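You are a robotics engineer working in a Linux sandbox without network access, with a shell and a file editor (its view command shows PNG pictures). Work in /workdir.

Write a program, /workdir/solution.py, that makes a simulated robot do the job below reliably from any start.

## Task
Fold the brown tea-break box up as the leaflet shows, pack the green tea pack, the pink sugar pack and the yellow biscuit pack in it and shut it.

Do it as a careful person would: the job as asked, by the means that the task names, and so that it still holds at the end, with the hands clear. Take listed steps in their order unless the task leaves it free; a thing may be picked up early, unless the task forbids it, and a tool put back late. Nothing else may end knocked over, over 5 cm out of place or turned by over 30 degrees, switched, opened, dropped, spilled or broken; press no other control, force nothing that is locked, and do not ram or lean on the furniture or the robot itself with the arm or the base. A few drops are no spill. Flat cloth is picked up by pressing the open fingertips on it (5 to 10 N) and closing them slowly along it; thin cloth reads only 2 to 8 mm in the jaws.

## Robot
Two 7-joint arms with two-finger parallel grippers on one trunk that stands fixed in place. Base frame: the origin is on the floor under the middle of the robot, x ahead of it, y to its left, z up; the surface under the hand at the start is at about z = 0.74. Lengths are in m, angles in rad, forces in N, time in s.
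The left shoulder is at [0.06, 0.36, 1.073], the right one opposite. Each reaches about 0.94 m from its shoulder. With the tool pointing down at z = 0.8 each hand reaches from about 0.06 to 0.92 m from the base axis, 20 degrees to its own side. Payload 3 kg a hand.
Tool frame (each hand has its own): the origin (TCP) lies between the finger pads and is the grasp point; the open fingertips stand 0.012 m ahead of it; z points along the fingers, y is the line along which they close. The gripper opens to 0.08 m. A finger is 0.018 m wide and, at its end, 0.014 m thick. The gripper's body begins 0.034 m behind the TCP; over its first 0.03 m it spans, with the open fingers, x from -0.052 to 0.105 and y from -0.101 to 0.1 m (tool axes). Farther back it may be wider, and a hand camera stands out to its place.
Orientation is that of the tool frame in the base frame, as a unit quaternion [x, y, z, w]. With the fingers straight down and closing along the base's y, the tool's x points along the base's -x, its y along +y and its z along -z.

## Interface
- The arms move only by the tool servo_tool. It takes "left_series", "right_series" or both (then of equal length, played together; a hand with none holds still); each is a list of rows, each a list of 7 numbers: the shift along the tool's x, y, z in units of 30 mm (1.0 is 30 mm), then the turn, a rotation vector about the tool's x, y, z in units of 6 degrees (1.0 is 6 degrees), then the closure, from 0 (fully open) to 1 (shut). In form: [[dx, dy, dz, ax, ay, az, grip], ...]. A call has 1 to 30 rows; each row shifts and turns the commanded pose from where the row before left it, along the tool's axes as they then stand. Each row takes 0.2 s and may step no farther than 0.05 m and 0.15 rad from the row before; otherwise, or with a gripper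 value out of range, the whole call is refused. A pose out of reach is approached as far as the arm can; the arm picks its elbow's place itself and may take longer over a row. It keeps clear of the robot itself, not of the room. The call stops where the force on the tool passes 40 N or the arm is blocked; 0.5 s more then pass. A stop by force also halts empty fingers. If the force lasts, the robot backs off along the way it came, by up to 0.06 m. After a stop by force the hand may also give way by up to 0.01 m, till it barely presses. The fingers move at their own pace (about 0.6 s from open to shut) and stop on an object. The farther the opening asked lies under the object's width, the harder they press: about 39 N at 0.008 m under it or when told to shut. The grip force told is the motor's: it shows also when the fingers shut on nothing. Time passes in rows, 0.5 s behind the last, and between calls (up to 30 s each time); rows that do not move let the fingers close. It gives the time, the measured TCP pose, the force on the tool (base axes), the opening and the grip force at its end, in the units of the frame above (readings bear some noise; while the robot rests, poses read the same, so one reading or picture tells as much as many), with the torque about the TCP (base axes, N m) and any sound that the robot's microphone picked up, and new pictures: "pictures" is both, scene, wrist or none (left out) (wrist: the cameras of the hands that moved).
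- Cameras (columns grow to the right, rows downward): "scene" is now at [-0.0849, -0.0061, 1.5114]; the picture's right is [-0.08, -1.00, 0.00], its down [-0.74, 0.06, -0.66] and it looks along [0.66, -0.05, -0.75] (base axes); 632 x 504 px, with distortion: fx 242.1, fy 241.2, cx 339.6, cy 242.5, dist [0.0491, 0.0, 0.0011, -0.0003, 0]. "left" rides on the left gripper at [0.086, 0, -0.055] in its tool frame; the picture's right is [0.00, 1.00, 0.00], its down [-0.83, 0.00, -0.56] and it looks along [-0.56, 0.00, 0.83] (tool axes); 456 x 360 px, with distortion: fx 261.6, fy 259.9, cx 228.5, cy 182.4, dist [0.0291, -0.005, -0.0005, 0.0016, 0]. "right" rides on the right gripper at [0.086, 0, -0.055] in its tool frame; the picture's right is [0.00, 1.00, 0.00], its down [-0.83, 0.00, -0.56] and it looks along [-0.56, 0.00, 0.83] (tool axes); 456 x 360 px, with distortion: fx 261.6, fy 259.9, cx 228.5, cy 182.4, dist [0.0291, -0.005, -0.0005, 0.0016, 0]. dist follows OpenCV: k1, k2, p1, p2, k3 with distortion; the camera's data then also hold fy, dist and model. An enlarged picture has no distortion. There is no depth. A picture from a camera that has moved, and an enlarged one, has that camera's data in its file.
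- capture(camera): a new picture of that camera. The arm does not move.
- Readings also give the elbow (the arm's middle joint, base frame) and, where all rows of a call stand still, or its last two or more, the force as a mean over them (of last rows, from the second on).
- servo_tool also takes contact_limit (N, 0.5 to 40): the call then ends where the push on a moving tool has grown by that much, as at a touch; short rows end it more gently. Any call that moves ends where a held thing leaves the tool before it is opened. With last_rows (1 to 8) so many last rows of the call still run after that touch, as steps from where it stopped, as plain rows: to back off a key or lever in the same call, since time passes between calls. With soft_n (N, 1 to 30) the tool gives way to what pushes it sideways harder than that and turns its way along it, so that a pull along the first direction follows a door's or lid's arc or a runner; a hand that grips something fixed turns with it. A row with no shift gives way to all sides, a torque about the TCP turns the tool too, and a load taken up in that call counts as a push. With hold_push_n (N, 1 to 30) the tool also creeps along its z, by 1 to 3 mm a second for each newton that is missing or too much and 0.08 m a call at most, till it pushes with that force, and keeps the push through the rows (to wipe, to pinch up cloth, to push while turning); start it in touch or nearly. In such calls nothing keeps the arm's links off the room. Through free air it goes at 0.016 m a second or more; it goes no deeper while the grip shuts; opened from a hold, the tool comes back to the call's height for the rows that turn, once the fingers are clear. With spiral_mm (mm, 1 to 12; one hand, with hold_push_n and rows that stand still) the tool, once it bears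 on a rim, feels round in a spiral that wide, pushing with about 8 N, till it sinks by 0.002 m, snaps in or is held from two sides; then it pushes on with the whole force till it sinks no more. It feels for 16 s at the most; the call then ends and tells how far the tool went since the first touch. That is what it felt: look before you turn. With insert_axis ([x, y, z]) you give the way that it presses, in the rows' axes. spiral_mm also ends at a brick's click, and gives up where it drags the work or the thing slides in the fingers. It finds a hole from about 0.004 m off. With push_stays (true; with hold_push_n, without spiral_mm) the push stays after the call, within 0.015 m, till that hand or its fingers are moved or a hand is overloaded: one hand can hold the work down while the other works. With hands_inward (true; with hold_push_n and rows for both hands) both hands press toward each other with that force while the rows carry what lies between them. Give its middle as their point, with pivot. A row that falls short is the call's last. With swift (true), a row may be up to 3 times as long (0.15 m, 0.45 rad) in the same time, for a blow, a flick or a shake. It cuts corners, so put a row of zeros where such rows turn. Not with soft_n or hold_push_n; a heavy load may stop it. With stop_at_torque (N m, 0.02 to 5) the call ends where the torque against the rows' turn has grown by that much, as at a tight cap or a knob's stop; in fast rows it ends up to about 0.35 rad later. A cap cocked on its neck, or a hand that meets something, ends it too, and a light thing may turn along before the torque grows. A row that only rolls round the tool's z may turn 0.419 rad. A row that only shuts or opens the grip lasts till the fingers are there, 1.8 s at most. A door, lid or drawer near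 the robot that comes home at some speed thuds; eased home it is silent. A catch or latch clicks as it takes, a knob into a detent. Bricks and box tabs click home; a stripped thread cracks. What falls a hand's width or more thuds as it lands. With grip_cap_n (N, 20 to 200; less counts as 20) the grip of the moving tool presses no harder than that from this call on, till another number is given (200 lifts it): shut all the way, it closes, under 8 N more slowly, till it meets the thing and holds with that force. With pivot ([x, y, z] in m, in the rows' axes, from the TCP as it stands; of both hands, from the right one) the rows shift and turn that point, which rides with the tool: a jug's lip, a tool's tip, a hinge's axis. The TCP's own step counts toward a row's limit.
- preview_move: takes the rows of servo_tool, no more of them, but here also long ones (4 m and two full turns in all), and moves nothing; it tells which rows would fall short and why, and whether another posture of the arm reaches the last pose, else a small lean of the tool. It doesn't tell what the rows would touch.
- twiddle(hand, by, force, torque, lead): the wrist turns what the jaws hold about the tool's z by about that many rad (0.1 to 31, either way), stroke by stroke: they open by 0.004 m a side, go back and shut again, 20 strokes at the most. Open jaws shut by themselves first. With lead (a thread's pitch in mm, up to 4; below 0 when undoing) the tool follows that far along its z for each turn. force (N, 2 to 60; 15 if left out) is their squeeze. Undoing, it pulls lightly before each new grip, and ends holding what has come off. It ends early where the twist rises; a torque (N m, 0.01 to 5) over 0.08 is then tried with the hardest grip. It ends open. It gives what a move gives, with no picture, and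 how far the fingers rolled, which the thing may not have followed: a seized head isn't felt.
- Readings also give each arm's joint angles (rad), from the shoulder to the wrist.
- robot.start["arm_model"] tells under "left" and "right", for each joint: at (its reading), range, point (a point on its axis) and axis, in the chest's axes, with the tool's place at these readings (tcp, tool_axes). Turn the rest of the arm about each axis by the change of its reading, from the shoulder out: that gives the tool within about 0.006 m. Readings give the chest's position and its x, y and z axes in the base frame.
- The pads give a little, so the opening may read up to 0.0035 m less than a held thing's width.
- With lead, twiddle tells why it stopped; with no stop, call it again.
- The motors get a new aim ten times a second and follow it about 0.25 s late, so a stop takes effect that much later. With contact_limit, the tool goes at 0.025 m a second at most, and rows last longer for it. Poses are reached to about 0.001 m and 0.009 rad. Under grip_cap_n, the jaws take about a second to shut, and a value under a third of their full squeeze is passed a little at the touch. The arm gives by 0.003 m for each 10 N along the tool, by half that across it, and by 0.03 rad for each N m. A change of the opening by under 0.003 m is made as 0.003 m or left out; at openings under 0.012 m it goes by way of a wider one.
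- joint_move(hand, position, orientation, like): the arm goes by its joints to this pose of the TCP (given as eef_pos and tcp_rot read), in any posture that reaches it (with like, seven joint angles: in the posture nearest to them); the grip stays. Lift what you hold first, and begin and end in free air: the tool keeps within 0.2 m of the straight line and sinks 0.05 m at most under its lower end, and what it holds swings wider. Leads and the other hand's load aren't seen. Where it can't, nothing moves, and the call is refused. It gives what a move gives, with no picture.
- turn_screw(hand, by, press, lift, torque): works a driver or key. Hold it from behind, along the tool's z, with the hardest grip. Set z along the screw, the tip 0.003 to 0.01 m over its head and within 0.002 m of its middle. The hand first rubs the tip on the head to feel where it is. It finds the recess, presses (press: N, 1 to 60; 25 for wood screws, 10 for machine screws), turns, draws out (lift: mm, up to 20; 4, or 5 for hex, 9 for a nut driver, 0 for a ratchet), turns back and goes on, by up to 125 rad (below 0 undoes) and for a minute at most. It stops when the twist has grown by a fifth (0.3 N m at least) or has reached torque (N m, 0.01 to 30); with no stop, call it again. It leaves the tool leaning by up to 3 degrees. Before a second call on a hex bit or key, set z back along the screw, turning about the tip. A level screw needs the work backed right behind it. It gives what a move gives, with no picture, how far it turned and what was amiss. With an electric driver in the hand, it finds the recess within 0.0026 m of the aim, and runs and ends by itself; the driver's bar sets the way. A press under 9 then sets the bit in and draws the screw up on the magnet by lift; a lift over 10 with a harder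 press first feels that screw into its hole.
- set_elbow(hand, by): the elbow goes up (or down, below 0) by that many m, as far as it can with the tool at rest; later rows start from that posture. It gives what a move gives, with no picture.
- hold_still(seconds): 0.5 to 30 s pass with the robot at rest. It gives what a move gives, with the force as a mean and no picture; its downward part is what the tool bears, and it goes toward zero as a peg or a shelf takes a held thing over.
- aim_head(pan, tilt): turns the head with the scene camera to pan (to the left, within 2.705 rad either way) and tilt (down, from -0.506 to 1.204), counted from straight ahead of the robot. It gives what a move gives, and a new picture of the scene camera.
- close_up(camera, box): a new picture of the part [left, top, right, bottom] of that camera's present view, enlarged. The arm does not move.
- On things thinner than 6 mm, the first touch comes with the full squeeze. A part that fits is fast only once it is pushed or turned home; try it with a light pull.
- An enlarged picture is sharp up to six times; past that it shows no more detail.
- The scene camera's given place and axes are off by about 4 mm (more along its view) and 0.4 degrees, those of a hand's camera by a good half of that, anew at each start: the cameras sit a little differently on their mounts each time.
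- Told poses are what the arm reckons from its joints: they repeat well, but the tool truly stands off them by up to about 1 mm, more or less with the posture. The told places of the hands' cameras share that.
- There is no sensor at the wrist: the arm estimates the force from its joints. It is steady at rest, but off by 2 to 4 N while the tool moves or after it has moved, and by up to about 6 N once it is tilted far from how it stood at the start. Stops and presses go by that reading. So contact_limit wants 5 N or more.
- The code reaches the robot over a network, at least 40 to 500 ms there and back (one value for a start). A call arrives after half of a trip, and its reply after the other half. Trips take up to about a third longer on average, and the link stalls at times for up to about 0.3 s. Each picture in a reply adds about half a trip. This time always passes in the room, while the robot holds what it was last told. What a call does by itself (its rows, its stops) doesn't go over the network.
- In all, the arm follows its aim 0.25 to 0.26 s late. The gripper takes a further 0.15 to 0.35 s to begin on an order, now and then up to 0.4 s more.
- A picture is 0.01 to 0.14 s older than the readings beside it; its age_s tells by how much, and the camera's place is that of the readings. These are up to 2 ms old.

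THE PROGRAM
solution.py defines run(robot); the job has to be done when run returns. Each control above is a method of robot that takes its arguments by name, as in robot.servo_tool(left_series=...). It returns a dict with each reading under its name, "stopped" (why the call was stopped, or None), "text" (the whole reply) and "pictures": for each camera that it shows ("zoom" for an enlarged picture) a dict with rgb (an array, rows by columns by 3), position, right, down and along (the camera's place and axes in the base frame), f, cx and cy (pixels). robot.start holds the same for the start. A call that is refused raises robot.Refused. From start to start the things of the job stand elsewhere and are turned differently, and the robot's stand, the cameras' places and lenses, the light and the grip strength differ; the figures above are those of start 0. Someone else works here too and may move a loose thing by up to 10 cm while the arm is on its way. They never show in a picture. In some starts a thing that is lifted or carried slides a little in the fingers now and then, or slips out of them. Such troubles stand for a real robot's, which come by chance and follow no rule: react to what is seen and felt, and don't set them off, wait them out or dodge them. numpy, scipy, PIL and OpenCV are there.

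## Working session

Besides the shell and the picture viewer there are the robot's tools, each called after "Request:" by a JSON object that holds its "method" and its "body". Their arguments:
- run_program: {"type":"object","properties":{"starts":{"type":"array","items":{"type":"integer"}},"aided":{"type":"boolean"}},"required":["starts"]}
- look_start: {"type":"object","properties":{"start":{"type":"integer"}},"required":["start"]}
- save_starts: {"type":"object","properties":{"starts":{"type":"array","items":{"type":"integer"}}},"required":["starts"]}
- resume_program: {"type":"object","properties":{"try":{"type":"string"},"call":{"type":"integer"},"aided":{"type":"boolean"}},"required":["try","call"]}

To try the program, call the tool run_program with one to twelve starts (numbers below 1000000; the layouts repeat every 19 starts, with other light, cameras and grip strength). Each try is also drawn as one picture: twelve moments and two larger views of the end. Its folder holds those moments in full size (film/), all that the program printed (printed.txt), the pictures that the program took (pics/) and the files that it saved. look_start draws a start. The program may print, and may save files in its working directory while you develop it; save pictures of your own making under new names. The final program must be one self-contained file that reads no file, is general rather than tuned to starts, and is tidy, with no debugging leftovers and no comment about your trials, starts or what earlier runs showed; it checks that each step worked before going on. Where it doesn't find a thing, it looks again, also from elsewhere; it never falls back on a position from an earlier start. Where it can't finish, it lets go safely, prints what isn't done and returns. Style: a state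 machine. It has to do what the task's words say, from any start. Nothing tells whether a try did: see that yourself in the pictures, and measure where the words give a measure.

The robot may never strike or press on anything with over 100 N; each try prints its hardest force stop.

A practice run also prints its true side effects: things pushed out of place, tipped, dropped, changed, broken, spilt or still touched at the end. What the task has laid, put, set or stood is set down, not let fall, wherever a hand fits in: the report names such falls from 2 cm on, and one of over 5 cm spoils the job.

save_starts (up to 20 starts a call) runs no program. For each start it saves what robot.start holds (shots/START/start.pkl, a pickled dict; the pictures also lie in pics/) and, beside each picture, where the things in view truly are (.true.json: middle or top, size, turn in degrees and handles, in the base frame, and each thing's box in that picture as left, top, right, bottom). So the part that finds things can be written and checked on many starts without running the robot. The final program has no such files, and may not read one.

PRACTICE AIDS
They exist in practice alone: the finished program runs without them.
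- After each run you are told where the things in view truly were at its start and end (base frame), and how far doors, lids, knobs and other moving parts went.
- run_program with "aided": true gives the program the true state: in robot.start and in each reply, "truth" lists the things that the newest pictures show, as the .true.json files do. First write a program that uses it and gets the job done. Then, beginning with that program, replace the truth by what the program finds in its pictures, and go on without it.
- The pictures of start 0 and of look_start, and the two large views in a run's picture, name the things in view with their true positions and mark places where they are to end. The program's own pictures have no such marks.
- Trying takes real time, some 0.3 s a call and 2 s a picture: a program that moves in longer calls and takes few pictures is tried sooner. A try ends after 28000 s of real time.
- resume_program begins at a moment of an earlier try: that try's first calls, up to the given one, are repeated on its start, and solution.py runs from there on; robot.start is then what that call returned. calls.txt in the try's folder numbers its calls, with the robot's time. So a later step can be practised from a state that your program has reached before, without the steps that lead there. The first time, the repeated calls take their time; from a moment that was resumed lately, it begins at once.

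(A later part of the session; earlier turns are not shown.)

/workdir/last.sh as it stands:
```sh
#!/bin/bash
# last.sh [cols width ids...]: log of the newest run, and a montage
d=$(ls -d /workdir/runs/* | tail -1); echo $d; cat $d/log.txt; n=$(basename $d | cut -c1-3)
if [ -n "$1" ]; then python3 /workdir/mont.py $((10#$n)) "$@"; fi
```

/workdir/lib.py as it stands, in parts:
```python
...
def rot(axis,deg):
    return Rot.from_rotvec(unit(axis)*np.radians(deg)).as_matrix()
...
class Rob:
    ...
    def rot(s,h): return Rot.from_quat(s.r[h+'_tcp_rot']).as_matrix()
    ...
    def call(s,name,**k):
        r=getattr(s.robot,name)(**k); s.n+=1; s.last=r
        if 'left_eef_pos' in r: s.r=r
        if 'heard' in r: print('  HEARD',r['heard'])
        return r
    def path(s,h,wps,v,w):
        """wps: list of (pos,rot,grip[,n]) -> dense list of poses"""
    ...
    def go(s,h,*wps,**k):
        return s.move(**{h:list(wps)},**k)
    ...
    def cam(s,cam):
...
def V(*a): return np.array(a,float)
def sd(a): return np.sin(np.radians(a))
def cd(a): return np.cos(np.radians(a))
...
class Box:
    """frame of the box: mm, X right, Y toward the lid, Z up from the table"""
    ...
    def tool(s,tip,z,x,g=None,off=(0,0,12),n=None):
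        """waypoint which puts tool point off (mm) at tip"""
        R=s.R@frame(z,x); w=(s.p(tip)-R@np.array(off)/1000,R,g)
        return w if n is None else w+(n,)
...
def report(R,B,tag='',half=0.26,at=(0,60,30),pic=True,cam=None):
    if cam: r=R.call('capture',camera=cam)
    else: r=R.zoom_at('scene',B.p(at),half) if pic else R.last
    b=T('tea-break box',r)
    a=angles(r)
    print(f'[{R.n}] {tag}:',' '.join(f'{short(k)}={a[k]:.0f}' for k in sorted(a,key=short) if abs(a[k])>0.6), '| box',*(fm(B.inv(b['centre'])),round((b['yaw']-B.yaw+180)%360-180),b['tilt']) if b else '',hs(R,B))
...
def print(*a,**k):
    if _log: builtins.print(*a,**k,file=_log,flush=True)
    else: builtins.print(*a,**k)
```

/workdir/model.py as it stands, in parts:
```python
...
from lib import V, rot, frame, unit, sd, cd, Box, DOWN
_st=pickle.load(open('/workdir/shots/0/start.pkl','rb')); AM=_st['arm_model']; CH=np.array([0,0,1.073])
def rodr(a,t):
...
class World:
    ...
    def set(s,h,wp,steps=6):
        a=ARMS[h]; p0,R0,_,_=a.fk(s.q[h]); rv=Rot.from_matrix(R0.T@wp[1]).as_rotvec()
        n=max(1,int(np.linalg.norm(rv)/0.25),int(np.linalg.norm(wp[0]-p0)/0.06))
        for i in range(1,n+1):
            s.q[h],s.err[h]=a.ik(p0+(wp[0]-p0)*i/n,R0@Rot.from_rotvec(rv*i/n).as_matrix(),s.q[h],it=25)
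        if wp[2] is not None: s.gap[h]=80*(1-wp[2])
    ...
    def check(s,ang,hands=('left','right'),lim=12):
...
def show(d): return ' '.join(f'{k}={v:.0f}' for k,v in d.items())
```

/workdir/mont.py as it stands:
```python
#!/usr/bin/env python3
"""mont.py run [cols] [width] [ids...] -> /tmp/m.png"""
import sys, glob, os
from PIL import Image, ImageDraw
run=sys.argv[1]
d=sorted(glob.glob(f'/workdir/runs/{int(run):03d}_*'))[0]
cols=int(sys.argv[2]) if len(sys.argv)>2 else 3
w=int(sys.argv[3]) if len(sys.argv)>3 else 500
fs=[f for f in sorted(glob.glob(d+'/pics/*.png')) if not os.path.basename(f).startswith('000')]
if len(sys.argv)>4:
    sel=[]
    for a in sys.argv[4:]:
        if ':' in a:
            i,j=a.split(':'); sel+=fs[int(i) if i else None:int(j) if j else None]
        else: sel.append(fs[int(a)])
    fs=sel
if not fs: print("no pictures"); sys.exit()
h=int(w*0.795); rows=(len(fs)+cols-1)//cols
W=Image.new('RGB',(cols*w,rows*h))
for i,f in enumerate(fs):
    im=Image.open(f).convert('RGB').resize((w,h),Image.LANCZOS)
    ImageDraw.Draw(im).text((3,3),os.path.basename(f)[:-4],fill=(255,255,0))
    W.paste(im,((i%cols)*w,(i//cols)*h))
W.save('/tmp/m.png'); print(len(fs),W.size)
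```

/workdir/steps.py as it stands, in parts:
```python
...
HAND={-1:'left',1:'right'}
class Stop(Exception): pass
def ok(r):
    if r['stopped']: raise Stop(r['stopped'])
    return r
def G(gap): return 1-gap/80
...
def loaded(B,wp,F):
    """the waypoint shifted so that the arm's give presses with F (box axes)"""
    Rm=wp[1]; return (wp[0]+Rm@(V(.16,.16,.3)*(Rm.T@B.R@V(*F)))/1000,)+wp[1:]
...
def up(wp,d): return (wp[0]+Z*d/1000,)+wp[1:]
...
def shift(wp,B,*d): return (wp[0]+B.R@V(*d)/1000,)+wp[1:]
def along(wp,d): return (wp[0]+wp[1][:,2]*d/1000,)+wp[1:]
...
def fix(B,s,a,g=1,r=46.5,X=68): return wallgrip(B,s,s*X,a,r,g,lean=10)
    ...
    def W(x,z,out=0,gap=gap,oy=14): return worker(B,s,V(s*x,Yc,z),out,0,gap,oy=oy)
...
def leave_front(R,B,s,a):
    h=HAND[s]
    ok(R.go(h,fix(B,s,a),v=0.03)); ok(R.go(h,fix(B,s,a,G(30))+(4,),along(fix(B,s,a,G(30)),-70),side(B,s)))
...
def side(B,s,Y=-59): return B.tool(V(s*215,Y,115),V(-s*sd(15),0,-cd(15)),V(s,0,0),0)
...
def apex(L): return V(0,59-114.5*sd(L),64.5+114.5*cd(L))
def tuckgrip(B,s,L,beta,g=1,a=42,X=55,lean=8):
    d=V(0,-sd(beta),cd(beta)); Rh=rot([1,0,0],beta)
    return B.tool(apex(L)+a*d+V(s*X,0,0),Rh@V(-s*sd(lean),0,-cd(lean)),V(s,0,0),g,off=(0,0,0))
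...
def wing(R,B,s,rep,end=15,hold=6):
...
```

View /tmp/m.png

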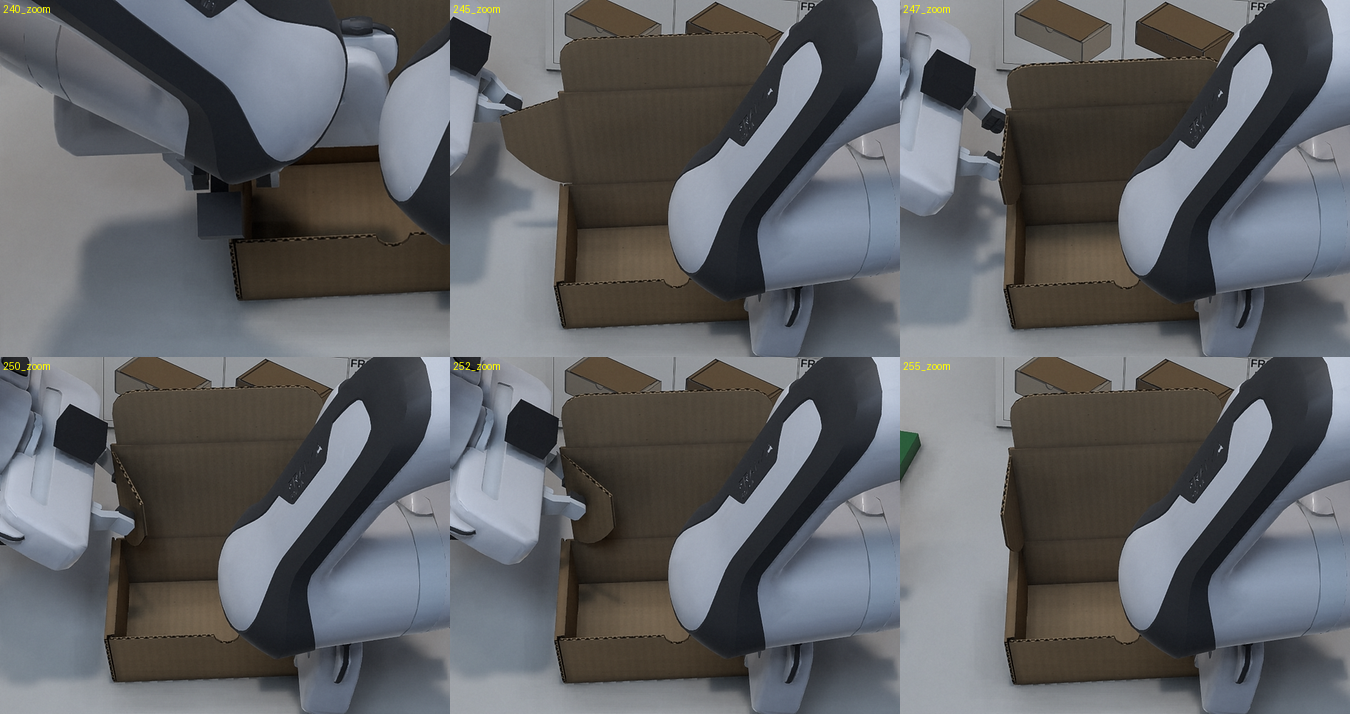

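```bash
cd /workdir
cat >> steps.py <<'E'
def crest(B,s,Y,Zt,gap,L=0,X=50,lean=12):
    """hand from above, closing along Y: inner corner of the front pad at Y,Zt, all turned by L about the lid's hinge"""
    Rl=rot([1,0,0],L); H=V(0,59,64.5)
    return B.tool(H+Rl@(V(s*X,Y,Zt)-H),Rl@V(-s*sd(lean),0,-cd(lean)),V(s,0,0),G(gap),off=(0,s*gap/2,12))
def tuck(R,B,s,rep,end=15,hold=6,d=24):
    h=HAND[s]; F=lambda *a,**k: crest(B,s,*a,**k); z=179-d
    ok(R.go(h,F(0,255,0,X=150),F(86,255,0),F(86,222,0))); rep('behind')
    ok(R.go(h,F(57,222,0),F(36,214,10),F(21,199,35),F(16,180,48),v=0.08)); rep('swept')
    ok(R.go(h,F(17,z+4,47),v=0.06)); rep('in')
    ok(R.go(h,F(22,z,40,L=-6),F(26,z,36,L=-14),*[F(62-g,z,g,L=-14)+(1,) for g in np.linspace(32,end,5)],F(62-end,z,end,L=-14)+(3,),v=0.06)); rep('pinched')
    R.call('hold_still',seconds=hold)
    ok(R.go(h,F(26,z,36,L=-14)+(3,),F(26,z+6,36,L=5),F(22,200,44,L=3),F(0,230,44,X=130),v=0.12)); rep('released')
E
cat > solution.py <<'E'
import sys; sys.path.insert(0,'/workdir')
from steps import *
def run(robot):
    R=Rob(robot); R.cam('scene')
    B=Box(.53,0,-90)
    R.cmd['right']=loaded(B,fix(B,1,90),(0,0,-22))[:2]
    def rep(tag): report(R,B,tag,half=0.2,at=(0,30,100))
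    try:
        tuck(R,B,-1,rep,end=10,hold=8)
        ok(R.go('left',side(B,-1)))
        leave_front(R,B,1,90)
        f=lambda g: fix(B,-1,90,g,X=45)
        ok(R.go('left',along(f(G(40)),-60))); ok(R.go('left',f(G(40)),v=0.08)); ok(R.go('left',f(1)+(6,))); ok(R.go('left',loaded(B,f(1),(0,0,-22)),v=0.015)); rep('left holds')
        wing(R,B,1,rep,end=20)
    except Stop: rep('stop')
E
cat > t.py <<'E'
from model import *
from steps import *
np.set_printoptions(precision=2)
ER=dict(F=90,B=90,rO=90,rT=90,rI=90,lO=90,lT=90,lI=90,rFe=90,lFe=90,rBe=90,lBe=90,lLw=83)
for s in (-1,):
  B=Box(.53,0,-90); W=World(B); h=HAND[s]
  W.set(HAND[-s],fix(B,-s,90)); W.set(h,side(B,s))
  for a,L,t in (((0,255,0,0,150),0,0),((86,255,0),0,0),((86,222,0),0,0),((57,222,0),7,0),((36,214,10),7,25),((21,199,35),7,55),((16,180,48),7,80),((17,159,47),0,115),((26,155,36,-14),-14,125),((52,155,10,-14),-14,165)):
    W.set(h,crest(B,s,*a)); print(a,show(W.check(dict(ER,L=L,Tuck=t))),W.q[h][4:6].round(2))
E
python3 t.py
```

```text
(0, 255, 0, 0, 150) r.tip-F=-1 r.flare-F=6 AA=215 [0.27 0.8 ]
(86, 255, 0) r.tip-F=-1 r.flare-F=6 AA=162 [0.24 0.88]
(86, 222, 0) l.flare-Tuck=11 r.tip-F=-1 r.flare-F=6 AA=137 [0.25 0.81]
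(57, 222, 0) l.tip-Tuck=2 l.flare-Tuck=5 r.body-L=4 r.body-rLw=5 r.tip-F=-1 r.flare-F=6 AA=135 [0.25 0.78]
(36, 214, 10) l.tip-Tuck=-1 l.flare-Tuck=7 r.body-L=4 r.body-rLw=5 r.tip-F=-1 r.flare-F=6 AA=129 [0.26 0.74]
(21, 199, 35) l.tip-Tuck=-1 r.body-L=4 r.body-rLw=5 r.tip-F=-1 r.flare-F=6 r.arm-Tuck=11 AA=118 [0.26 0.7 ]
(16, 180, 48) l.tip-Tuck=-1 r.body-L=4 r.body-rLw=5 r.tip-F=-1 r.flare-F=6 r.arm-Tuck=2 AA=105 [0.27 0.66]
(17, 159, 47) l.tip-Tuck=-1 l.flare-L=11 l.flare-Tuck=11 r.body-Tuck=0 r.tip-F=-1 r.flare-F=6 AA=91 [0.28 0.62]
(26, 155, 36, -14) l.tip-L=1 l.tip-Tuck=-1 l.flare-L=9 l.flare-Tuck=10 r.body-Tuck=-0 r.tip-F=-1 r.flare-F=6 AA=114 [0.31 0.99]
(52, 155, 10, -14) l.tip-L=1 l.tip-Tuck=-1 l.flare-L=9 l.flare-Tuck=10 r.tip-F=-1 r.flare-F=6 AA=118 [0.3 1. ]
```

Request:
{"method": "resume_program", "body": {"try": "055_start1", "call": 212, "aided": true}}

```text
start 1: the program ran to its end; ended at 312 s after 6 calls; force stops 1, the hardest at 55 N; side effects: tea mailer front is still touched; tea mailer flap is still touched; picture: runs/056_start1/film.png
truly, at the start (base frame, m): brown tea-break box middle [0.456, 0.022, 0.741], turned -88.0 degrees; green tea pack middle [0.764, 0.262, 0.749], turned 165.0 degrees; brown tea-break box inside top [0.46, 0.022, 0.743], turned -88.0 degrees; pink sugar pack middle [0.527, -0.311, 0.748], turned -104.0 degrees; yellow biscuit pack middle [0.62, -0.225, 0.749], turned 92.0 degrees; brown tea-break box right lid wing middle [0.639, -0.088, 0.741], turned to 0.0 degrees (shut 90.0, open 0.0); brown tea-break box right inner wall middle [0.462, -0.182, 0.741], turned to 0.0 degrees (shut 90.0, open 0.0); brown tea-break box right back ear middle [0.549, -0.102, 0.741], turned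 to 0.0 degrees (shut 90.0, open 0.0); brown tea-break box left back ear middle [0.541, 0.15, 0.741], turned to 0.0 degrees (shut 90.0, open 0.0); brown tea-break box right wall top middle [0.461, -0.148, 0.741], turned to 0.0 degrees (shut 90.0, open 0.0); brown tea-break box left lid wing middle [0.633, 0.142, 0.741], turned to 0.0 degrees (shut 90.0, open 0.0); brown tea-break box left outer wall middle [0.452, 0.157, 0.741], turned to -0.0 degrees (shut 90.0, open 0.0); brown tea-break box left wall top middle [0.451, 0.191, 0.741], turned to 0.0 degrees (shut 90.0, open 0.0); brown tea-break box back wall middle [0.547, 0.024, 0.741], turned to -0.0 degrees (shut 90.0, open 0.0); brown tea-break box right outer wall middle [0.46, -0.113, 0.741], turned to -0.0 degrees (shut 90.0, open 0.0); brown tea-break box left inner wall middle [0.45, 0.226, 0.741], turned to 0.0 degrees (shut 90.0, open 0.0)
truly, at the end (base frame, m): brown tea-break box middle [0.53, 0.001, 0.741], turned -89.0 degrees; green tea pack middle [0.764, 0.262, 0.749], turned 165.0 degrees; brown tea-break box inside top [0.534, 0.001, 0.743], turned -89.0 degrees; pink sugar pack middle [0.527, -0.311, 0.748], turned -104.0 degrees; yellow biscuit pack middle [0.62, -0.225, 0.749], turned 92.0 degrees; brown tea-break box tuck flap middle [0.54, 0.001, 0.927], turned to 56.5 degrees (shut 90.0, open 0.0); brown tea-break box right inner wall middle [0.532, -0.095, 0.774], turned to 97.6 degrees (shut 90.0, open 0.0); brown tea-break box front wall middle [0.471, 0.0, 0.773], turned to 89.7 degrees (shut 90.0, open 0.0); brown tea-break box right outer wall middle [0.532, -0.102, 0.773], turned to 89.6 degrees (shut 90.0, open 0.0); brown tea-break box right wall top middle [0.532, -0.099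, 0.805], turned to 81.7 degrees (shut 90.0, open 0.0); brown tea-break box lid middle [0.578, 0.002, 0.861], turned to 11.7 degrees (shut 90.0, open 0.0); brown tea-break box left lid wing middle [0.553, 0.096, 0.857], turned to 82.5 degrees (shut 90.0, open 0.0); brown tea-break box back wall middle [0.589, 0.002, 0.773], turned to 90.1 degrees (shut 90.0, open 0.0); brown tea-break box left wall top middle [0.529, 0.101, 0.805], turned to 81.1 degrees (shut 90.0, open 0.0); brown tea-break box left front ear middle [0.496, 0.101, 0.772], turned to 89.5 degrees (shut 90.0, open 0.0); brown tea-break box left inner wall middle [0.529, 0.097, 0.775], turned to 98.1 degrees (shut 90.0, open 0.0)
truly, parts that move: brown tea-break box right lid wing turns from 90 (shut) to 0 (open) degrees: 0 at the start, 0 to 0 on the way, 0 at the end; brown tea-break box right inner wall turns from 90 (shut) to 0 (open) degrees: 0 at the start, 0 to 97.6 on the way, 97.6 at the end; brown tea-break box right back ear turns from 90 (shut) to 0 (open) degrees: 0 at the start, 0 to 0 on the way, 0 at the end; brown tea-break box left back ear turns from 90 (shut) to 0 (open) degrees: 0 at the start, 0 to 89.5 on the way, 89.5 at the end; brown tea-break box right wall top turns from 90 (shut) to 0 (open) degrees: 0 at the start, 0 to 81.7 on the way, 81.7 at the end; brown tea-break box left lid wing turns from 90 (shut) to 0 (open) degrees: 0 at the start, 0 to 140.1 on the way, 82.5 at the end; brown tea-break box left outer wall turns from 90 (shut) to 0 (open) degrees: -0 at the start, -0 to 89.6 on the way, 89.6 at the end; brown tea-break box left wall top turns from 90 (shut) to 0 (open) degrees: 0 at the start, 0 to 81.1 on the way, 81.1 at the end
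```

```bash
cd /workdir; ./last.sh 4 360
```

```text
/workdir/runs/056_start1
[2] behind: B=90 F=90 lFe=90 lI=98 lLw=82 lO=90 lT=81 rI=98 rO=90 rT=82 | box (0,1,2) 0 0 | l(-48.9,85.9,221.7) F(0,-4,1) | r(65.7,-58.2,33.3) F(2,-0,7) g2.9 e-0.26
[4] swept: B=91 F=90 L=12 Tuck=54 lBe=90 lFe=90 lI=98 lLw=82 lT=81 rI=98 rO=90 rT=82 | box (-1,0,1) 1 0 | l(-49.6,40.0,188.7) F(-2,-5,19) g49.0 | r(65.7,-58.6,33.3) F(1,-1,8) g2.9 e-0.26
  STOPPED: stopped in row 2 (left hand): the force on the tool passed its limit at 55 N (the readings are from after the stop); the commanded pose is now the mea
[6] stop: B=90 F=90 L=12 Tuck=56 lBe=90 lFe=90 lI=98 lLw=82 lT=81 rI=98 rO=90 rT=82 | box (-1,0,1) 1 0 | l(-49.7,42.8,189.3) F(1,-5,7) g46.4 | r(65.6,-58.1,33.1) F(-1,-1,0) g2.9 e-0.26
4 (1440, 286)
```

View /tmp/m.png

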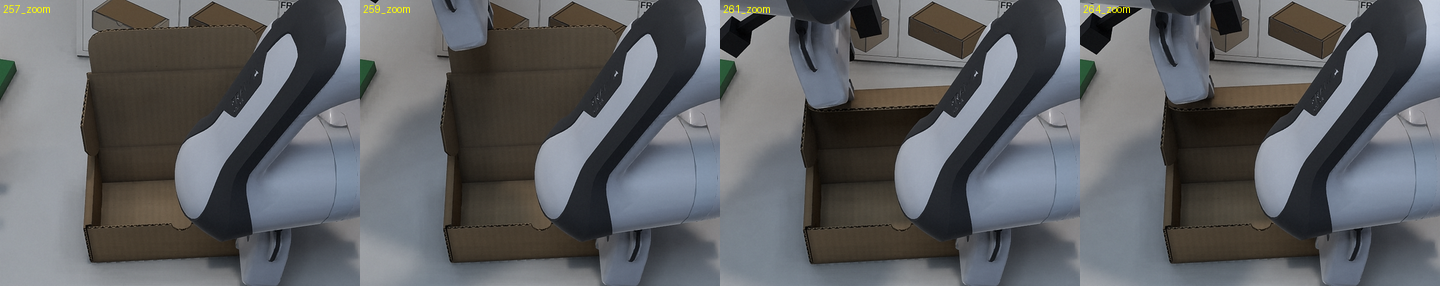

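```bash
cd /workdir
cat > t.py <<'E'
from model import *
from steps import *
np.set_printoptions(precision=2)
ER=dict(F=90,B=90,rO=90,rT=90,rI=90,lO=90,lT=90,lI=90,rFe=90,lFe=90,rBe=90,lBe=90)
for s in (-1,):
 for lean,X in ((10,45),(25,55),(35,60)):
  B=Box(.53,0,-90); W=World(B); h=HAND[s]
  W.set(HAND[-s],fix(B,-s,90)); W.set(h,side(B,s))
  for L,b in ((0,0),(-15,30),(-28,55),(-35,70),(-35,80),(-45,70),(-55,60),(8,70)):
    W.set(h,tuckgrip(B,s,L,b,X=X,lean=lean)); print(lean,L,b,show(W.check(dict(ER,L=L,Tuck=b-L))).replace('r.tip-F=-1 r.flare-F=6',''),W.q[h].round(2))
E
python3 t.py
```

```text
10 0 0 l.tip-Tuck=-1 l.flare-Tuck=6  AA=117 [ 0.51  0.29  0.    2.01  0.22  0.77 -1.21]
10 -15 30 l.tip-Tuck=-1 l.flare-Tuck=6  AA=90 [ 0.81  0.27 -0.31  2.29 -0.32  0.06 -0.78]
10 -28 55 l.tip-Tuck=-1 l.flare-Tuck=6  AA=78 l.j6=2 [ 1.58  0.85 -1.14  2.34 -0.29 -0.54 -0.37]
10 -35 70 l.body-Tuck=3 l.body-lO=11 l.body-lT=11 l.body-lI=11 l.tip-Tuck=-1 l.flare-Tuck=-1  AA=63 l.j6=1 l.IKERR=66 [ 1.68  1.25 -1.17  2.33  0.08 -0.56 -0.32]
10 -35 80 l.body-Tuck=3 l.body-lO=0 l.body-lT=-1 l.body-lI=3 l.body-lBe=3 l.tip-L=3 l.tip-Tuck=-1 l.flare-Tuck=0  AA=65 l.j6=1 l.IKERR=70 [ 1.78  1.58 -1.21  2.32  0.27 -0.56 -0.15]
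10 -45 70 l.body-Tuck=3 l.body-lO=3 l.body-lT=-1 l.body-lI=1 l.body-lBe=3 l.tip-L=2 l.tip-Tuck=-1 l.flare-Tuck=-1  AA=55 l.j6=1 l.IKERR=65 [ 1.63  1.3  -1.16  2.28  0.07 -0.56 -0.28]
10 -55 60 l.body-Tuck=10 l.tip-Tuck=-1 l.flare-Tuck=-0  AA=72 l.j6=1 l.IKERR=27 [ 1.44  1.02 -1.01  2.21 -0.07 -0.56 -0.48]
10 8 70 l.body-Tuck=4 l.tip-Tuck=-1 l.flare-Tuck=-1 r.body-L=3 r.body-rLw=4  r.arm-Tuck=6 AA=63 l.j6=1 l.IKERR=61 [ 1.94  1.19 -1.22  2.58  0.14 -0.56 -0.32]
25 0 0 l.body-Tuck=12 l.tip-Tuck=-1 l.flare-Tuck=6  AA=150 [ 0.43  0.26  0.03  2.09  0.62  0.69 -1.57]
25 -15 30 l.body-Tuck=12 l.tip-Tuck=-1 l.flare-Tuck=6  AA=103 [ 0.25  0.29  0.39  2.22  1.2  -0.01 -2.3 ]
25 -28 55 l.body-Tuck=12 l.tip-Tuck=-1 l.flare-Tuck=6  AA=56 [ 1.78  0.9  -1.24  2.19  2.61  0.56 -3.14]
25 -35 70 l.body-Tuck=12 l.tip-Tuck=-1 l.flare-Tuck=-1  AA=40 l.j5=1 l.IKERR=57 [ 1.94  1.48 -1.32  2.23  2.84  0.73 -3.01]
25 -35 80 l.body-lO=3 l.body-lT=3 l.body-lI=9 l.flare-Tuck=1  AA=19 l.j5=1 l.IKERR=146 [ 1.98  1.63 -1.3   2.24  2.84  0.73 -3.15]
25 -45 70 l.body-Tuck=12 l.body-lO=5 l.body-lT=5 l.body-lI=6 l.body-lBe=9 l.tip-Tuck=-1 l.flare-Tuck=-1  AA=33 l.j5=1 l.IKERR=65 [ 1.87  1.48 -1.3   2.18  2.84  0.73 -3.06]
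25 -55 60 l.body-Tuck=12 l.tip-Tuck=-1 l.flare-Tuck=6  AA=28 l.j5=4 [ 1.77  1.34 -1.28  2.11  2.79  0.73 -2.94]
25 8 70 l.tip-Tuck=-1 l.flare-Tuck=-1 r.body-L=3 r.body-rLw=4  r.arm-Tuck=6 AA=34 l.j5=1 l.IKERR=46 [ 2.25  1.61 -1.34  2.45  2.84  0.7  -2.78]
35 0 0 l.tip-Tuck=-1 l.flare-Tuck=6  AA=178 [ 0.37  0.25  0.05  2.11  0.89  0.72 -1.82]
35 -15 30 l.tip-Tuck=-1 l.flare-Tuck=6  AA=142 [ 0.33  0.26  0.23  2.18  1.65  0.23 -2.76]
35 -28 55 l.tip-Tuck=-1 l.flare-Tuck=6  AA=107 l.j7=7 [ 1.48  0.52 -0.99  2.22  2.58  0.63 -3.53]
35 -35 70 l.body-lO=11 l.body-lT=11 l.tip-Tuck=-1 l.flare-Tuck=-1  AA=89 l.j5=1 l.IKERR=42 [ 1.76  1.04 -1.23  2.3   2.84  0.96 -3.46]
35 -35 80 l.body-lO=-1 l.body-lT=-0 l.body-lI=-1 l.body-lBe=2 l.body-lFe=2  AA=89 l.j5=1 l.IKERR=99 [ 1.72  1.   -1.16  2.34  2.84  1.05 -3.63]
35 -45 70 l.body-lO=0 l.body-lT=-1 l.body-lI=-0 l.body-lBe=5 l.tip-Tuck=-1 l.flare-Tuck=-1  AA=80 l.j5=1 l.IKERR=43 [ 1.68  1.03 -1.18  2.24  2.84  0.96 -3.49]
35 -55 60 l.body-B=11 l.body-L=10 l.body-lO=9 l.body-lT=6 l.body-lI=6 l.body-lBe=11 l.body-lLw=10 l.tip-Tuck=-1 l.flare-Tuck=6  AA=75 l.j5=6 [ 1.62  1.05 -1.18  2.16  2.76  0.91 -3.25]
35 8 70 l.flare-Tuck=-1 r.body-L=3 r.body-rLw=4  r.arm-Tuck=6 AA=90 l.j5=1 l.IKERR=61 [ 2.1   1.12 -1.36  2.53  2.84  0.94 -3.33]
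```

```bash
cd /workdir; python3 - <<'E'
s=open('steps.py').read()
s=s[:s.index('def crest(')]
s+='''def palm(B,s,Y,Zt,tilt,gap,X=40,lean=0,side=0,deep=0):
    """hand over the lid, closing along Y, top tilted toward the robot; the point deep mm under the palm, at the back (side 1) or front pad, is at Y,Zt"""
    return B.tool(V(s*X,Y,Zt),rot([1,0,0],tilt)@V(-s*sd(lean),0,-cd(lean)),V(s,0,0),G(gap),off=(0,-s*side*gap/2,deep-34))
def prebend(R,B,s,rep):
    h=HAND[s]; T=lambda y,z,g=24: palm(B,s,y,z,0,g,X=50,lean=15,side=1,deep=46)
    ok(R.go(h,shift(T(60,255,50),B,s*90,0,0),T(82,255,50),T(82,207,50))); ok(R.go(h,T(40,207),T(10,205),v=0.08)); rep('bent')
    R.call('hold_still',seconds=2.5)
    ok(R.go(h,T(40,207,40),T(85,207,80),v=0.1)); rep('sprung')
def clamp(B,s,lam,tau,r=72,a=34,X=25):
    L=90-lam; u=V(0,-sd(L),cd(L)); n=V(0,cd(L),sd(L)); w=V(0,-sd(L+tau),cd(L+tau)); m=V(0,cd(L+tau),sd(L+tau))
    b=V(0,59,64.5)+r*u+1.5*n; f=apex(L)+a*w+1.5*m; d=b-f
    return palm(B,s,b[1],b[2],np.degrees(np.arctan2(d[2],d[1])),np.linalg.norm(d),X=X,side=1,deep=46)
def on_lid(B,s,lam,tilt,gap,r=72,X=25):
    return palm(B,s,59-r*cd(lam)+1.5*sd(lam),64.5+r*sd(lam)+1.5*cd(lam),tilt,gap,X=X,side=1,deep=46)
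def jack(R,B,s,rep,X=25,hold=4):
    h=HAND[s]; P=lambda *a,**k: palm(B,s,*a,X=X,**k)
    ok(R.go(h,P(52,250,0,80))); ok(R.go(h,P(56,222,0,80),P(66,203,0,80),v=0.04)); rep('buckled')
    ok(R.go(h,P(80,186,0,80),P(88,176,0,80),v=0.05)); rep('flat')
    A=lambda L,t=18,c=5,b=14: P(*(apex(L)[1:]+c*V(-sd(t),cd(t))+b*V(cd(t),sd(t))),t,80,side=1)
    ok(R.go(h,A(-24,8),A(-22),v=0.05)); rep('creased')
    R.call('hold_still',seconds=hold)
    ok(R.go(h,A(-10),A(0),A(12),v=0.06)); rep('over')
    ok(R.go(h,A(25,c=3,b=18),A(38,c=3,b=22),v=0.06)); rep('38')
def shut(R,B,s,rep,X=25):
    h=HAND[s]
    ok(R.go(h,on_lid(B,s,42,16,80,X=X),on_lid(B,s,35,14,80,X=X),v=0.05)); rep('35')
    ok(R.go(h,*[on_lid(B,s,35,13,g,X=X)+(1,) for g in (74,68,62,56,50)],clamp(B,s,35,114,X=X)+(3,))); rep('clamped')
    ok(R.go(h,clamp(B,s,28,114,X=X),clamp(B,s,21,114,X=X),v=0.03)); rep('in')
    ok(R.go(h,*[on_lid(B,s,20,t,g,X=X)+(1,) for t,g in ((23,50),(19,56),(15,62),(10,70),(8,70),(8,70))])); rep('let go')
    ok(R.go(h,on_lid(B,s,10,6,70,X=X),on_lid(B,s,3,4,70,X=X),v=0.03)); rep('3')
    ok(R.go(h,on_lid(B,s,-2,4,70,X=X),v=0.01)); rep('-2')
    R.call('hold_still',seconds=5)
    ok(R.go(h,up(on_lid(B,s,-2,4,70,X=X),40),side(B,s),v=0.15)); rep('clear')
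'''
open('steps.py','w').write(s)
E
cat > solution.py <<'E'
import sys; sys.path.insert(0,'/workdir')
from steps import *
def run(robot):
    R=Rob(robot); R.cam('scene')
    B=Box(.53,0,-90)
    R.cmd['right']=loaded(B,fix(B,1,90),(0,0,-22))[:2]
    def rep(tag): report(R,B,tag,half=0.2,at=(0,30,100))
    def quiet(tag): pass
    try:
        ok(R.go('left',side(B,-1)))
        leave_front(R,B,1,90)
        f=lambda g: fix(B,-1,90,g,X=48)
        ok(R.go('left',along(f(G(40)),-60))); ok(R.go('left',f(G(40)),v=0.08)); ok(R.go('left',f(1)+(6,))); ok(R.go('left',loaded(B,f(1),(0,0,-22)),v=0.015)); rep('left holds')
        wing(R,B,1,rep,end=20)
        prebend(R,B,1,rep)
        ok(R.go('left',f(1),v=0.03)); ok(R.go('left',f(G(30))+(4,),along(f(G(30)),-50),side(B,-1))); rep('left gone')
    except Stop: rep('stop')
E
cat > t.py <<'E'
from model import *
from steps import *
np.set_printoptions(precision=2)
ER=dict(F=90,B=90,rO=90,rT=90,rI=90,lO=90,lT=90,lI=90,rFe=90,lFe=90,rBe=90,lBe=90,lLw=83,rLw=83)
s=1;B=Box(.53,0,-90); W=World(B); h=HAND[s]
W.set(HAND[-s],fix(B,-s,90,X=48)); W.set(h,side(B,s))
T=lambda y,z,g=24: palm(B,s,y,z,0,g,X=50,lean=15,side=1,deep=46)
def c(wp,L,t): W.set(h,wp); print(L,t,show(W.check(dict(ER,L=L,Tuck=t))),W.q[h][4:7].round(2))
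c(T(82,207,50),0,0); c(T(10,205),10,35); c(T(85,207,80),4,19)
W.set('left',side(B,-1))
P=lambda *a,**k: palm(B,s,*a,X=25,**k)
A=lambda L,t=18,c=5,b=14: P(*(apex(L)[1:]+c*V(-sd(t),cd(t))+b*V(cd(t),sd(t))),t,80,side=1)
c(P(88,176,0,80),-22,108); c(A(-22),-22,126); c(A(0),0,104); c(A(38,c=3,b=22),38,76); c(on_lid(B,s,42,16,80),48,76); c(on_lid(B,s,35,14,80),55,78)
c(clamp(B,s,35,114),55,114); c(clamp(B,s,21,114),69,114); c(on_lid(B,s,20,10,70),70,102); c(on_lid(B,s,0,4,70),90,90)
E
python3 t.py
```

```text
0 0 l.body-lLw=1 l.tip-F=-1 l.flare-F=6 r.body-Tuck=11 AA=117 [ 0.27  0.71 -1.28]
10 35 l.body-L=-0 l.body-lLw=-1 l.tip-F=-1 l.flare-F=6 l.arm-Tuck=10 r.tip-Tuck=-1 AA=104 [ 0.32  0.64 -1.28]
4 19 l.body-L=9 l.body-lLw=0 l.tip-F=-1 l.flare-F=6 AA=117 [ 0.27  0.69 -1.28]
-22 108 r.body-L=4 r.body-Tuck=0 AA=117 [-0.1   0.79 -0.97]
-22 126 r.body-L=4 r.body-Tuck=-0 AA=137 [-0.38  0.39 -0.69]
0 104 r.body-L=4 r.body-Tuck=-0 AA=135 [-0.43  0.37 -0.61]
38 76 r.body-L=3 r.body-Tuck=2 AA=114 [-0.55  0.28 -0.42]
48 76 r.body-L=9 r.body-Tuck=9 r.tip-L=0 r.tip-Tuck=2 r.flare-Tuck=9 AA=113 [-0.52  0.29 -0.44]
55 78 r.tip-L=0 r.tip-Tuck=1 AA=114 [-0.47  0.3  -0.48]
55 114 r.tip-L=0 r.tip-Tuck=-0 AA=118 [-0.41  0.34 -0.56]
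69 114 r.tip-F=1 r.tip-L=0 r.tip-Tuck=-0 AA=116 [-1.03  0.11  0.11]
70 102 r.tip-L=0 AA=117 [-0.39  0.34 -0.56]
90 90 r.tip-L=0 AA=125 [-0.27  0.4  -0.68]
```

```bash
cd /workdir; sed -i 's/X=48)/X=40)/' solution.py
```

```text
(no output)
```

Request:
{"method": "resume_program", "body": {"try": "055_start1", "call": 212, "aided": true}}

```text
start 1: the program ran to its end; ended at 315 s after 6 calls; force stops 1, the hardest at 40 N; side effects: tea mailer left dust is still touched; picture: runs/057_start1/film.png
truly, at the start (base frame, m): brown tea-break box middle [0.456, 0.022, 0.741], turned -88.0 degrees; green tea pack middle [0.764, 0.262, 0.749], turned 165.0 degrees; brown tea-break box inside top [0.46, 0.022, 0.743], turned -88.0 degrees; pink sugar pack middle [0.527, -0.311, 0.748], turned -104.0 degrees; yellow biscuit pack middle [0.62, -0.225, 0.749], turned 92.0 degrees; brown tea-break box right lid wing middle [0.639, -0.088, 0.741], turned to 0.0 degrees (shut 90.0, open 0.0); brown tea-break box right inner wall middle [0.462, -0.182, 0.741], turned to 0.0 degrees (shut 90.0, open 0.0); brown tea-break box right back ear middle [0.549, -0.102, 0.741], turned to 0.0 degrees (shut 90.0, open 0.0); brown tea-break box left back ear middle [0.541, 0.15, 0.741], turned to 0.0 degrees (shut 90.0, open 0.0); brown tea-break box right wall top middle [0.461, -0.148, 0.741], turned to 0.0 degrees (shut 90.0, open 0.0); brown tea-break box left lid wing middle [0.633, 0.142, 0.741], turned to 0.0 degrees (shut 90.0, open 0.0); brown tea-break box left outer wall middle [0.452, 0.157, 0.741], turned to -0.0 degrees (shut 90.0, open 0.0); brown tea-break box left wall top middle [0.451, 0.191, 0.741], turned to 0.0 degrees (shut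 90.0, open 0.0); brown tea-break box back wall middle [0.547, 0.024, 0.741], turned to -0.0 degrees (shut 90.0, open 0.0); brown tea-break box right outer wall middle [0.46, -0.113, 0.741], turned to -0.0 degrees (shut 90.0, open 0.0); brown tea-break box left inner wall middle [0.45, 0.226, 0.741], turned to 0.0 degrees (shut 90.0, open 0.0)
truly, at the end (base frame, m): brown tea-break box middle [0.53, -0.059, 0.741], turned -91.0 degrees; green tea pack middle [0.764, 0.262, 0.749], turned 165.0 degrees; brown tea-break box inside top [0.534, -0.059, 0.743], turned -91.0 degrees; pink sugar pack middle [0.527, -0.311, 0.748], turned -104.0 degrees; yellow biscuit pack middle [0.62, -0.225, 0.749], turned 92.0 degrees; brown tea-break box left front ear middle [0.5, 0.042, 0.772], turned to 89.5 degrees (shut 90.0, open 0.0); brown tea-break box left wall top middle [0.532, 0.041, 0.805], turned to 82.0 degrees (shut 90.0, open 0.0); brown tea-break box left inner wall middle [0.532, 0.037, 0.774], turned to 97.2 degrees (shut 90.0, open 0.0); brown tea-break box left outer wall middle [0.533, 0.044, 0.773], turned to 89.6 degrees (shut 90.0, open 0.0); brown tea-break box right wall top middle [0.528, -0.159, 0.805], turned to 81.7 degrees (shut 90.0, open 0.0); brown tea-break box left back ear middle [0.565, 0.04, 0.772], turned to 89.5 degrees (shut 90.0, open 0.0); brown tea-break box left lid wing middle [0.567, 0.032, 0.862], turned to 89.7 degrees (shut 90.0, open 0.0); brown tea-break box front wall middle [0.471, -0.058, 0.773], turned to 89.7 degrees (shut 90.0, open 0.0); brown tea-break box right front ear middle [0.495, -0.158, 0.772], turned to 89.5 degrees (shut 90.0, open 0.0); brown tea-break box right lid wing middle [0.583, -0.176, 0.863], turned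 to 6.4 degrees (shut 90.0, open 0.0); brown tea-break box right outer wall middle [0.528, -0.163, 0.773], turned to 89.6 degrees (shut 90.0, open 0.0)
truly, parts that move: brown tea-break box right lid wing turns from 90 (shut) to 0 (open) degrees: 0 at the start, 0 to 6.4 on the way, 6.4 at the end; brown tea-break box right inner wall turns from 90 (shut) to 0 (open) degrees: 0 at the start, 0 to 97.6 on the way, 97.6 at the end; brown tea-break box right back ear turns from 90 (shut) to 0 (open) degrees: 0 at the start, 0 to 89.5 on the way, 89.5 at the end; brown tea-break box left back ear turns from 90 (shut) to 0 (open) degrees: 0 at the start, 0 to 89.5 on the way, 89.5 at the end; brown tea-break box right wall top turns from 90 (shut) to 0 (open) degrees: 0 at the start, 0 to 81.7 on the way, 81.7 at the end; brown tea-break box left lid wing turns from 90 (shut) to 0 (open) degrees: 0 at the start, 0 to 90.4 on the way, 89.7 at the end; brown tea-break box left outer wall turns from 90 (shut) to 0 (open) degrees: -0 at the start, -0 to 89.6 on the way, 89.6 at the end; brown tea-break box left wall top turns from 90 (shut) to 0 (open) degrees: 0 at the start, 0 to 82 on the way, 82 at the end
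```

```bash
cd /workdir; ./last.sh 4 360 2:
```

```text
/workdir/runs/057_start1
  STOPPED: stopped in row 4 (left hand): the force on the tool passed its limit at 40 N (the readings are from after the stop); the commanded pose is now the mea
[6] stop: B=90 F=90 lBe=90 lI=97 lLw=90 lO=90 lT=82 rFe=90 rI=98 rLw=6 rO=90 rT=82 | box (59,-0,1) -1 0 | l(-43.2,-58.9,66.6) F(-1,-2,0) g40.0 | r(215.3,-58.9,114.6) F(-0,-0,-0) g79.9 e-0.33
no pictures
```

View /tmp/m.png

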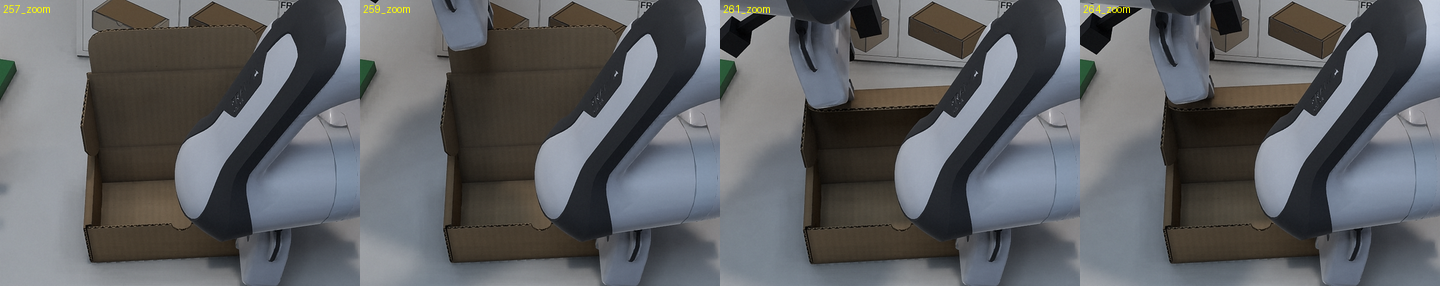

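```bash
cd /workdir; python3 - <<'E'
s=open('solution.py').read()
s=s.replace("ok(R.go('left',along(f(G(40)),-60)));","ok(R.go('left',side(B,-1,-115),shift(along(f(G(40)),-40),B,0,-56,0),along(f(G(40)),-40)));")
s=s.replace("along(f(G(30)),-50),side(B,-1))","along(f(G(30)),-40),shift(along(f(G(30)),-40),B,0,-56,0),side(B,-1,-115))")
open('solution.py','w').write(s)
E
```

```text
(no output)
```

Request:
{"method": "resume_program", "body": {"try": "055_start1", "call": 212, "aided": true}}

```text
start 1: the program ran to its end; ended at 350 s after 28 calls; force stops 0; side effects: none; picture: runs/058_start1/film.png
truly, at the start (base frame, m): brown tea-break box middle [0.456, 0.022, 0.741], turned -88.0 degrees; green tea pack middle [0.764, 0.262, 0.749], turned 165.0 degrees; brown tea-break box inside top [0.46, 0.022, 0.743], turned -88.0 degrees; pink sugar pack middle [0.527, -0.311, 0.748], turned -104.0 degrees; yellow biscuit pack middle [0.62, -0.225, 0.749], turned 92.0 degrees; brown tea-break box right lid wing middle [0.639, -0.088, 0.741], turned to 0.0 degrees (shut 90.0, open 0.0); brown tea-break box right inner wall middle [0.462, -0.182, 0.741], turned to 0.0 degrees (shut 90.0, open 0.0); brown tea-break box right back ear middle [0.549, -0.102, 0.741], turned to 0.0 degrees (shut 90.0, open 0.0); brown tea-break box left back ear middle [0.541, 0.15, 0.741], turned to 0.0 degrees (shut 90.0, open 0.0); brown tea-break box right wall top middle [0.461, -0.148, 0.741], turned to 0.0 degrees (shut 90.0, open 0.0); brown tea-break box left lid wing middle [0.633, 0.142, 0.741], turned to 0.0 degrees (shut 90.0, open 0.0); brown tea-break box left outer wall middle [0.452, 0.157, 0.741], turned to -0.0 degrees (shut 90.0, open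 0.0); brown tea-break box left wall top middle [0.451, 0.191, 0.741], turned to 0.0 degrees (shut 90.0, open 0.0); brown tea-break box back wall middle [0.547, 0.024, 0.741], turned to -0.0 degrees (shut 90.0, open 0.0); brown tea-break box right outer wall middle [0.46, -0.113, 0.741], turned to -0.0 degrees (shut 90.0, open 0.0); brown tea-break box left inner wall middle [0.45, 0.226, 0.741], turned to 0.0 degrees (shut 90.0, open 0.0)
truly, at the end (base frame, m): brown tea-break box middle [0.529, -0.001, 0.741], turned -90.0 degrees; green tea pack middle [0.764, 0.262, 0.749], turned 165.0 degrees; brown tea-break box inside top [0.533, -0.001, 0.743], turned -90.0 degrees; pink sugar pack middle [0.527, -0.311, 0.748], turned -104.0 degrees; yellow biscuit pack middle [0.62, -0.225, 0.749], turned 92.0 degrees; brown tea-break box tuck flap middle [0.579, -0.001, 0.947], turned to 1.5 degrees (shut 90.0, open 0.0); brown tea-break box right lid wing middle [0.561, -0.096, 0.861], turned to 82.3 degrees (shut 90.0, open 0.0); brown tea-break box lid middle [0.584, -0.001, 0.862], turned to 1.8 degrees (shut 90.0, open 0.0); brown tea-break box right wall top middle [0.529, -0.101, 0.805], turned to 81.7 degrees (shut 90.0, open 0.0); brown tea-break box left front ear middle [0.497, 0.1, 0.772], turned to 89.5 degrees (shut 90.0, open 0.0); brown tea-break box left wall top middle [0.529, 0.1, 0.805], turned to 81.1 degrees (shut 90.0, open 0.0); brown tea-break box left lid wing middle [0.563, 0.101, 0.861], turned to 66.7 degrees (shut 90.0, open 0.0); brown tea-break box left outer wall middle [0.529, 0.103, 0.773], turned to 89.6 degrees (shut 90.0, open 0.0); brown tea-break box left inner wall middle [0.529, 0.096, 0.775], turned to 98.1 degrees (shut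 90.0, open 0.0); brown tea-break box back wall middle [0.588, -0.001, 0.773], turned to 91.0 degrees (shut 90.0, open 0.0); brown tea-break box right back ear middle [0.561, -0.101, 0.771], turned to 89.5 degrees (shut 90.0, open 0.0)
truly, parts that move: brown tea-break box right lid wing turns from 90 (shut) to 0 (open) degrees: 0 at the start, 0 to 139.9 on the way, 82.3 at the end; brown tea-break box right inner wall turns from 90 (shut) to 0 (open) degrees: 0 at the start, 0 to 97.6 on the way, 97.6 at the end; brown tea-break box right back ear turns from 90 (shut) to 0 (open) degrees: 0 at the start, 0 to 89.5 on the way, 89.5 at the end; brown tea-break box left back ear turns from 90 (shut) to 0 (open) degrees: 0 at the start, 0 to 89.5 on the way, 89.5 at the end; brown tea-break box right wall top turns from 90 (shut) to 0 (open) degrees: 0 at the start, 0 to 81.7 on the way, 81.7 at the end; brown tea-break box left lid wing turns from 90 (shut) to 0 (open) degrees: 0 at the start, 0 to 82.6 on the way, 66.7 at the end; brown tea-break box left outer wall turns from 90 (shut) to 0 (open) degrees: -0 at the start, -0 to 89.6 on the way, 89.6 at the end; brown tea-break box left wall top turns from 90 (shut) to 0 (open) degrees: 0 at the start, 0 to 81.1 on the way, 81.1 at the end
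```

```bash
cd /workdir; ./last.sh 4 360 2:
```

```text
/workdir/runs/058_start1
[8] left holds: B=90 F=91 lBe=90 lI=98 lLw=82 lO=90 lT=81 rFe=90 rI=98 rT=82 | box (1,-0,2) 0 0 | l(-37.7,-59.0,36.1) F(-3,-5,15) g2.9 | r(215.4,-59.5,115.0) F(0,-1,-0) g79.9 e-0.33
[10] behind: B=90 F=91 lBe=90 lI=98 lLw=82 lO=90 lT=81 rBe=90 rLw=6 rO=90 rT=82 | box (1,-0,2) 0 0 | l(-37.6,-58.8,36.1) F(-3,-5,17) g2.9 | r(138.3,87.5,129.8) F(1,-0,1) e-0.33
[12] swept: B=91 F=91 L=4 lBe=90 lI=98 lO=90 lT=81 rBe=90 rI=98 rLw=83 rO=90 rT=82 | box (1,-0,2) 0 0 | l(-37.5,-58.6,36.0) F(-3,-4,14) g2.9 | r(104.7,43.6,129.6) F(2,-1,1) g43.6 e-0.32
[14] in: B=90 F=90 L=-1 lBe=90 lI=98 lO=90 lT=81 rBe=90 rI=98 rLw=119 rT=82 | box (1,-0,2) 0 0 | l(-37.5,-58.5,35.9) F(-2,-3,13) g2.9 | r(78.4,45.0,129.4) F(2,-2,-0) g43.9 e-0.32
[16] pinched: B=90 F=90 lBe=90 lI=98 lO=90 lT=81 rBe=90 rI=98 rLw=140 rT=82 | box (1,-0,1) 0 0 | l(-37.4,-58.6,35.9) F(-2,-3,13) g2.9 | r(78.8,51.8,129.7) F(-1,-2,2) g19.8 e-0.32
[19] released: B=90 F=90 lBe=90 lI=98 lLw=77 lO=90 lT=81 rFe=90 rLw=82 rT=82 | box (1,1,2) 0 0 | l(-37.5,-58.1,35.7) F(-3,-4,14) g2.9 | r(196.0,17.2,163.2) F(-0,-1,1) g35.6 e-0.35
[22] bent: B=91 F=91 L=12 Tuck=11 lBe=90 lI=98 lLw=67 lO=90 lT=81 rFe=90 rI=98 rLw=82 | box (2,-0,5) 0 3 | l(-37.3,-60.1,35.9) F(-4,-10,14) g2.9 | r(51.4,-1.0,207.0) F(4,8,2) g24.8 e-0.30
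[25] sprung: B=91 F=91 L=2 Tuck=2 lBe=90 lI=98 lLw=67 lO=90 lT=81 rFe=90 rLw=82 | box (2,-1,2) -1 0 | l(-37.2,-58.6,35.9) F(-2,-5,14) g2.9 | r(50.1,43.2,207.6) F(-1,-0,0) g79.6 e-0.30
[28] left gone: B=91 L=2 Tuck=2 lI=98 lLw=67 lO=90 lT=81 rBe=90 rI=98 rLw=82 rT=82 | box (1,-1,1) 0 0 | l(-214.8,-115.9,115.1) F(0,-2,0) g79.6 | r(50.4,44.2,207.5) F(-1,-1,0) g79.6 e-0.30
8 (1440, 572)
```

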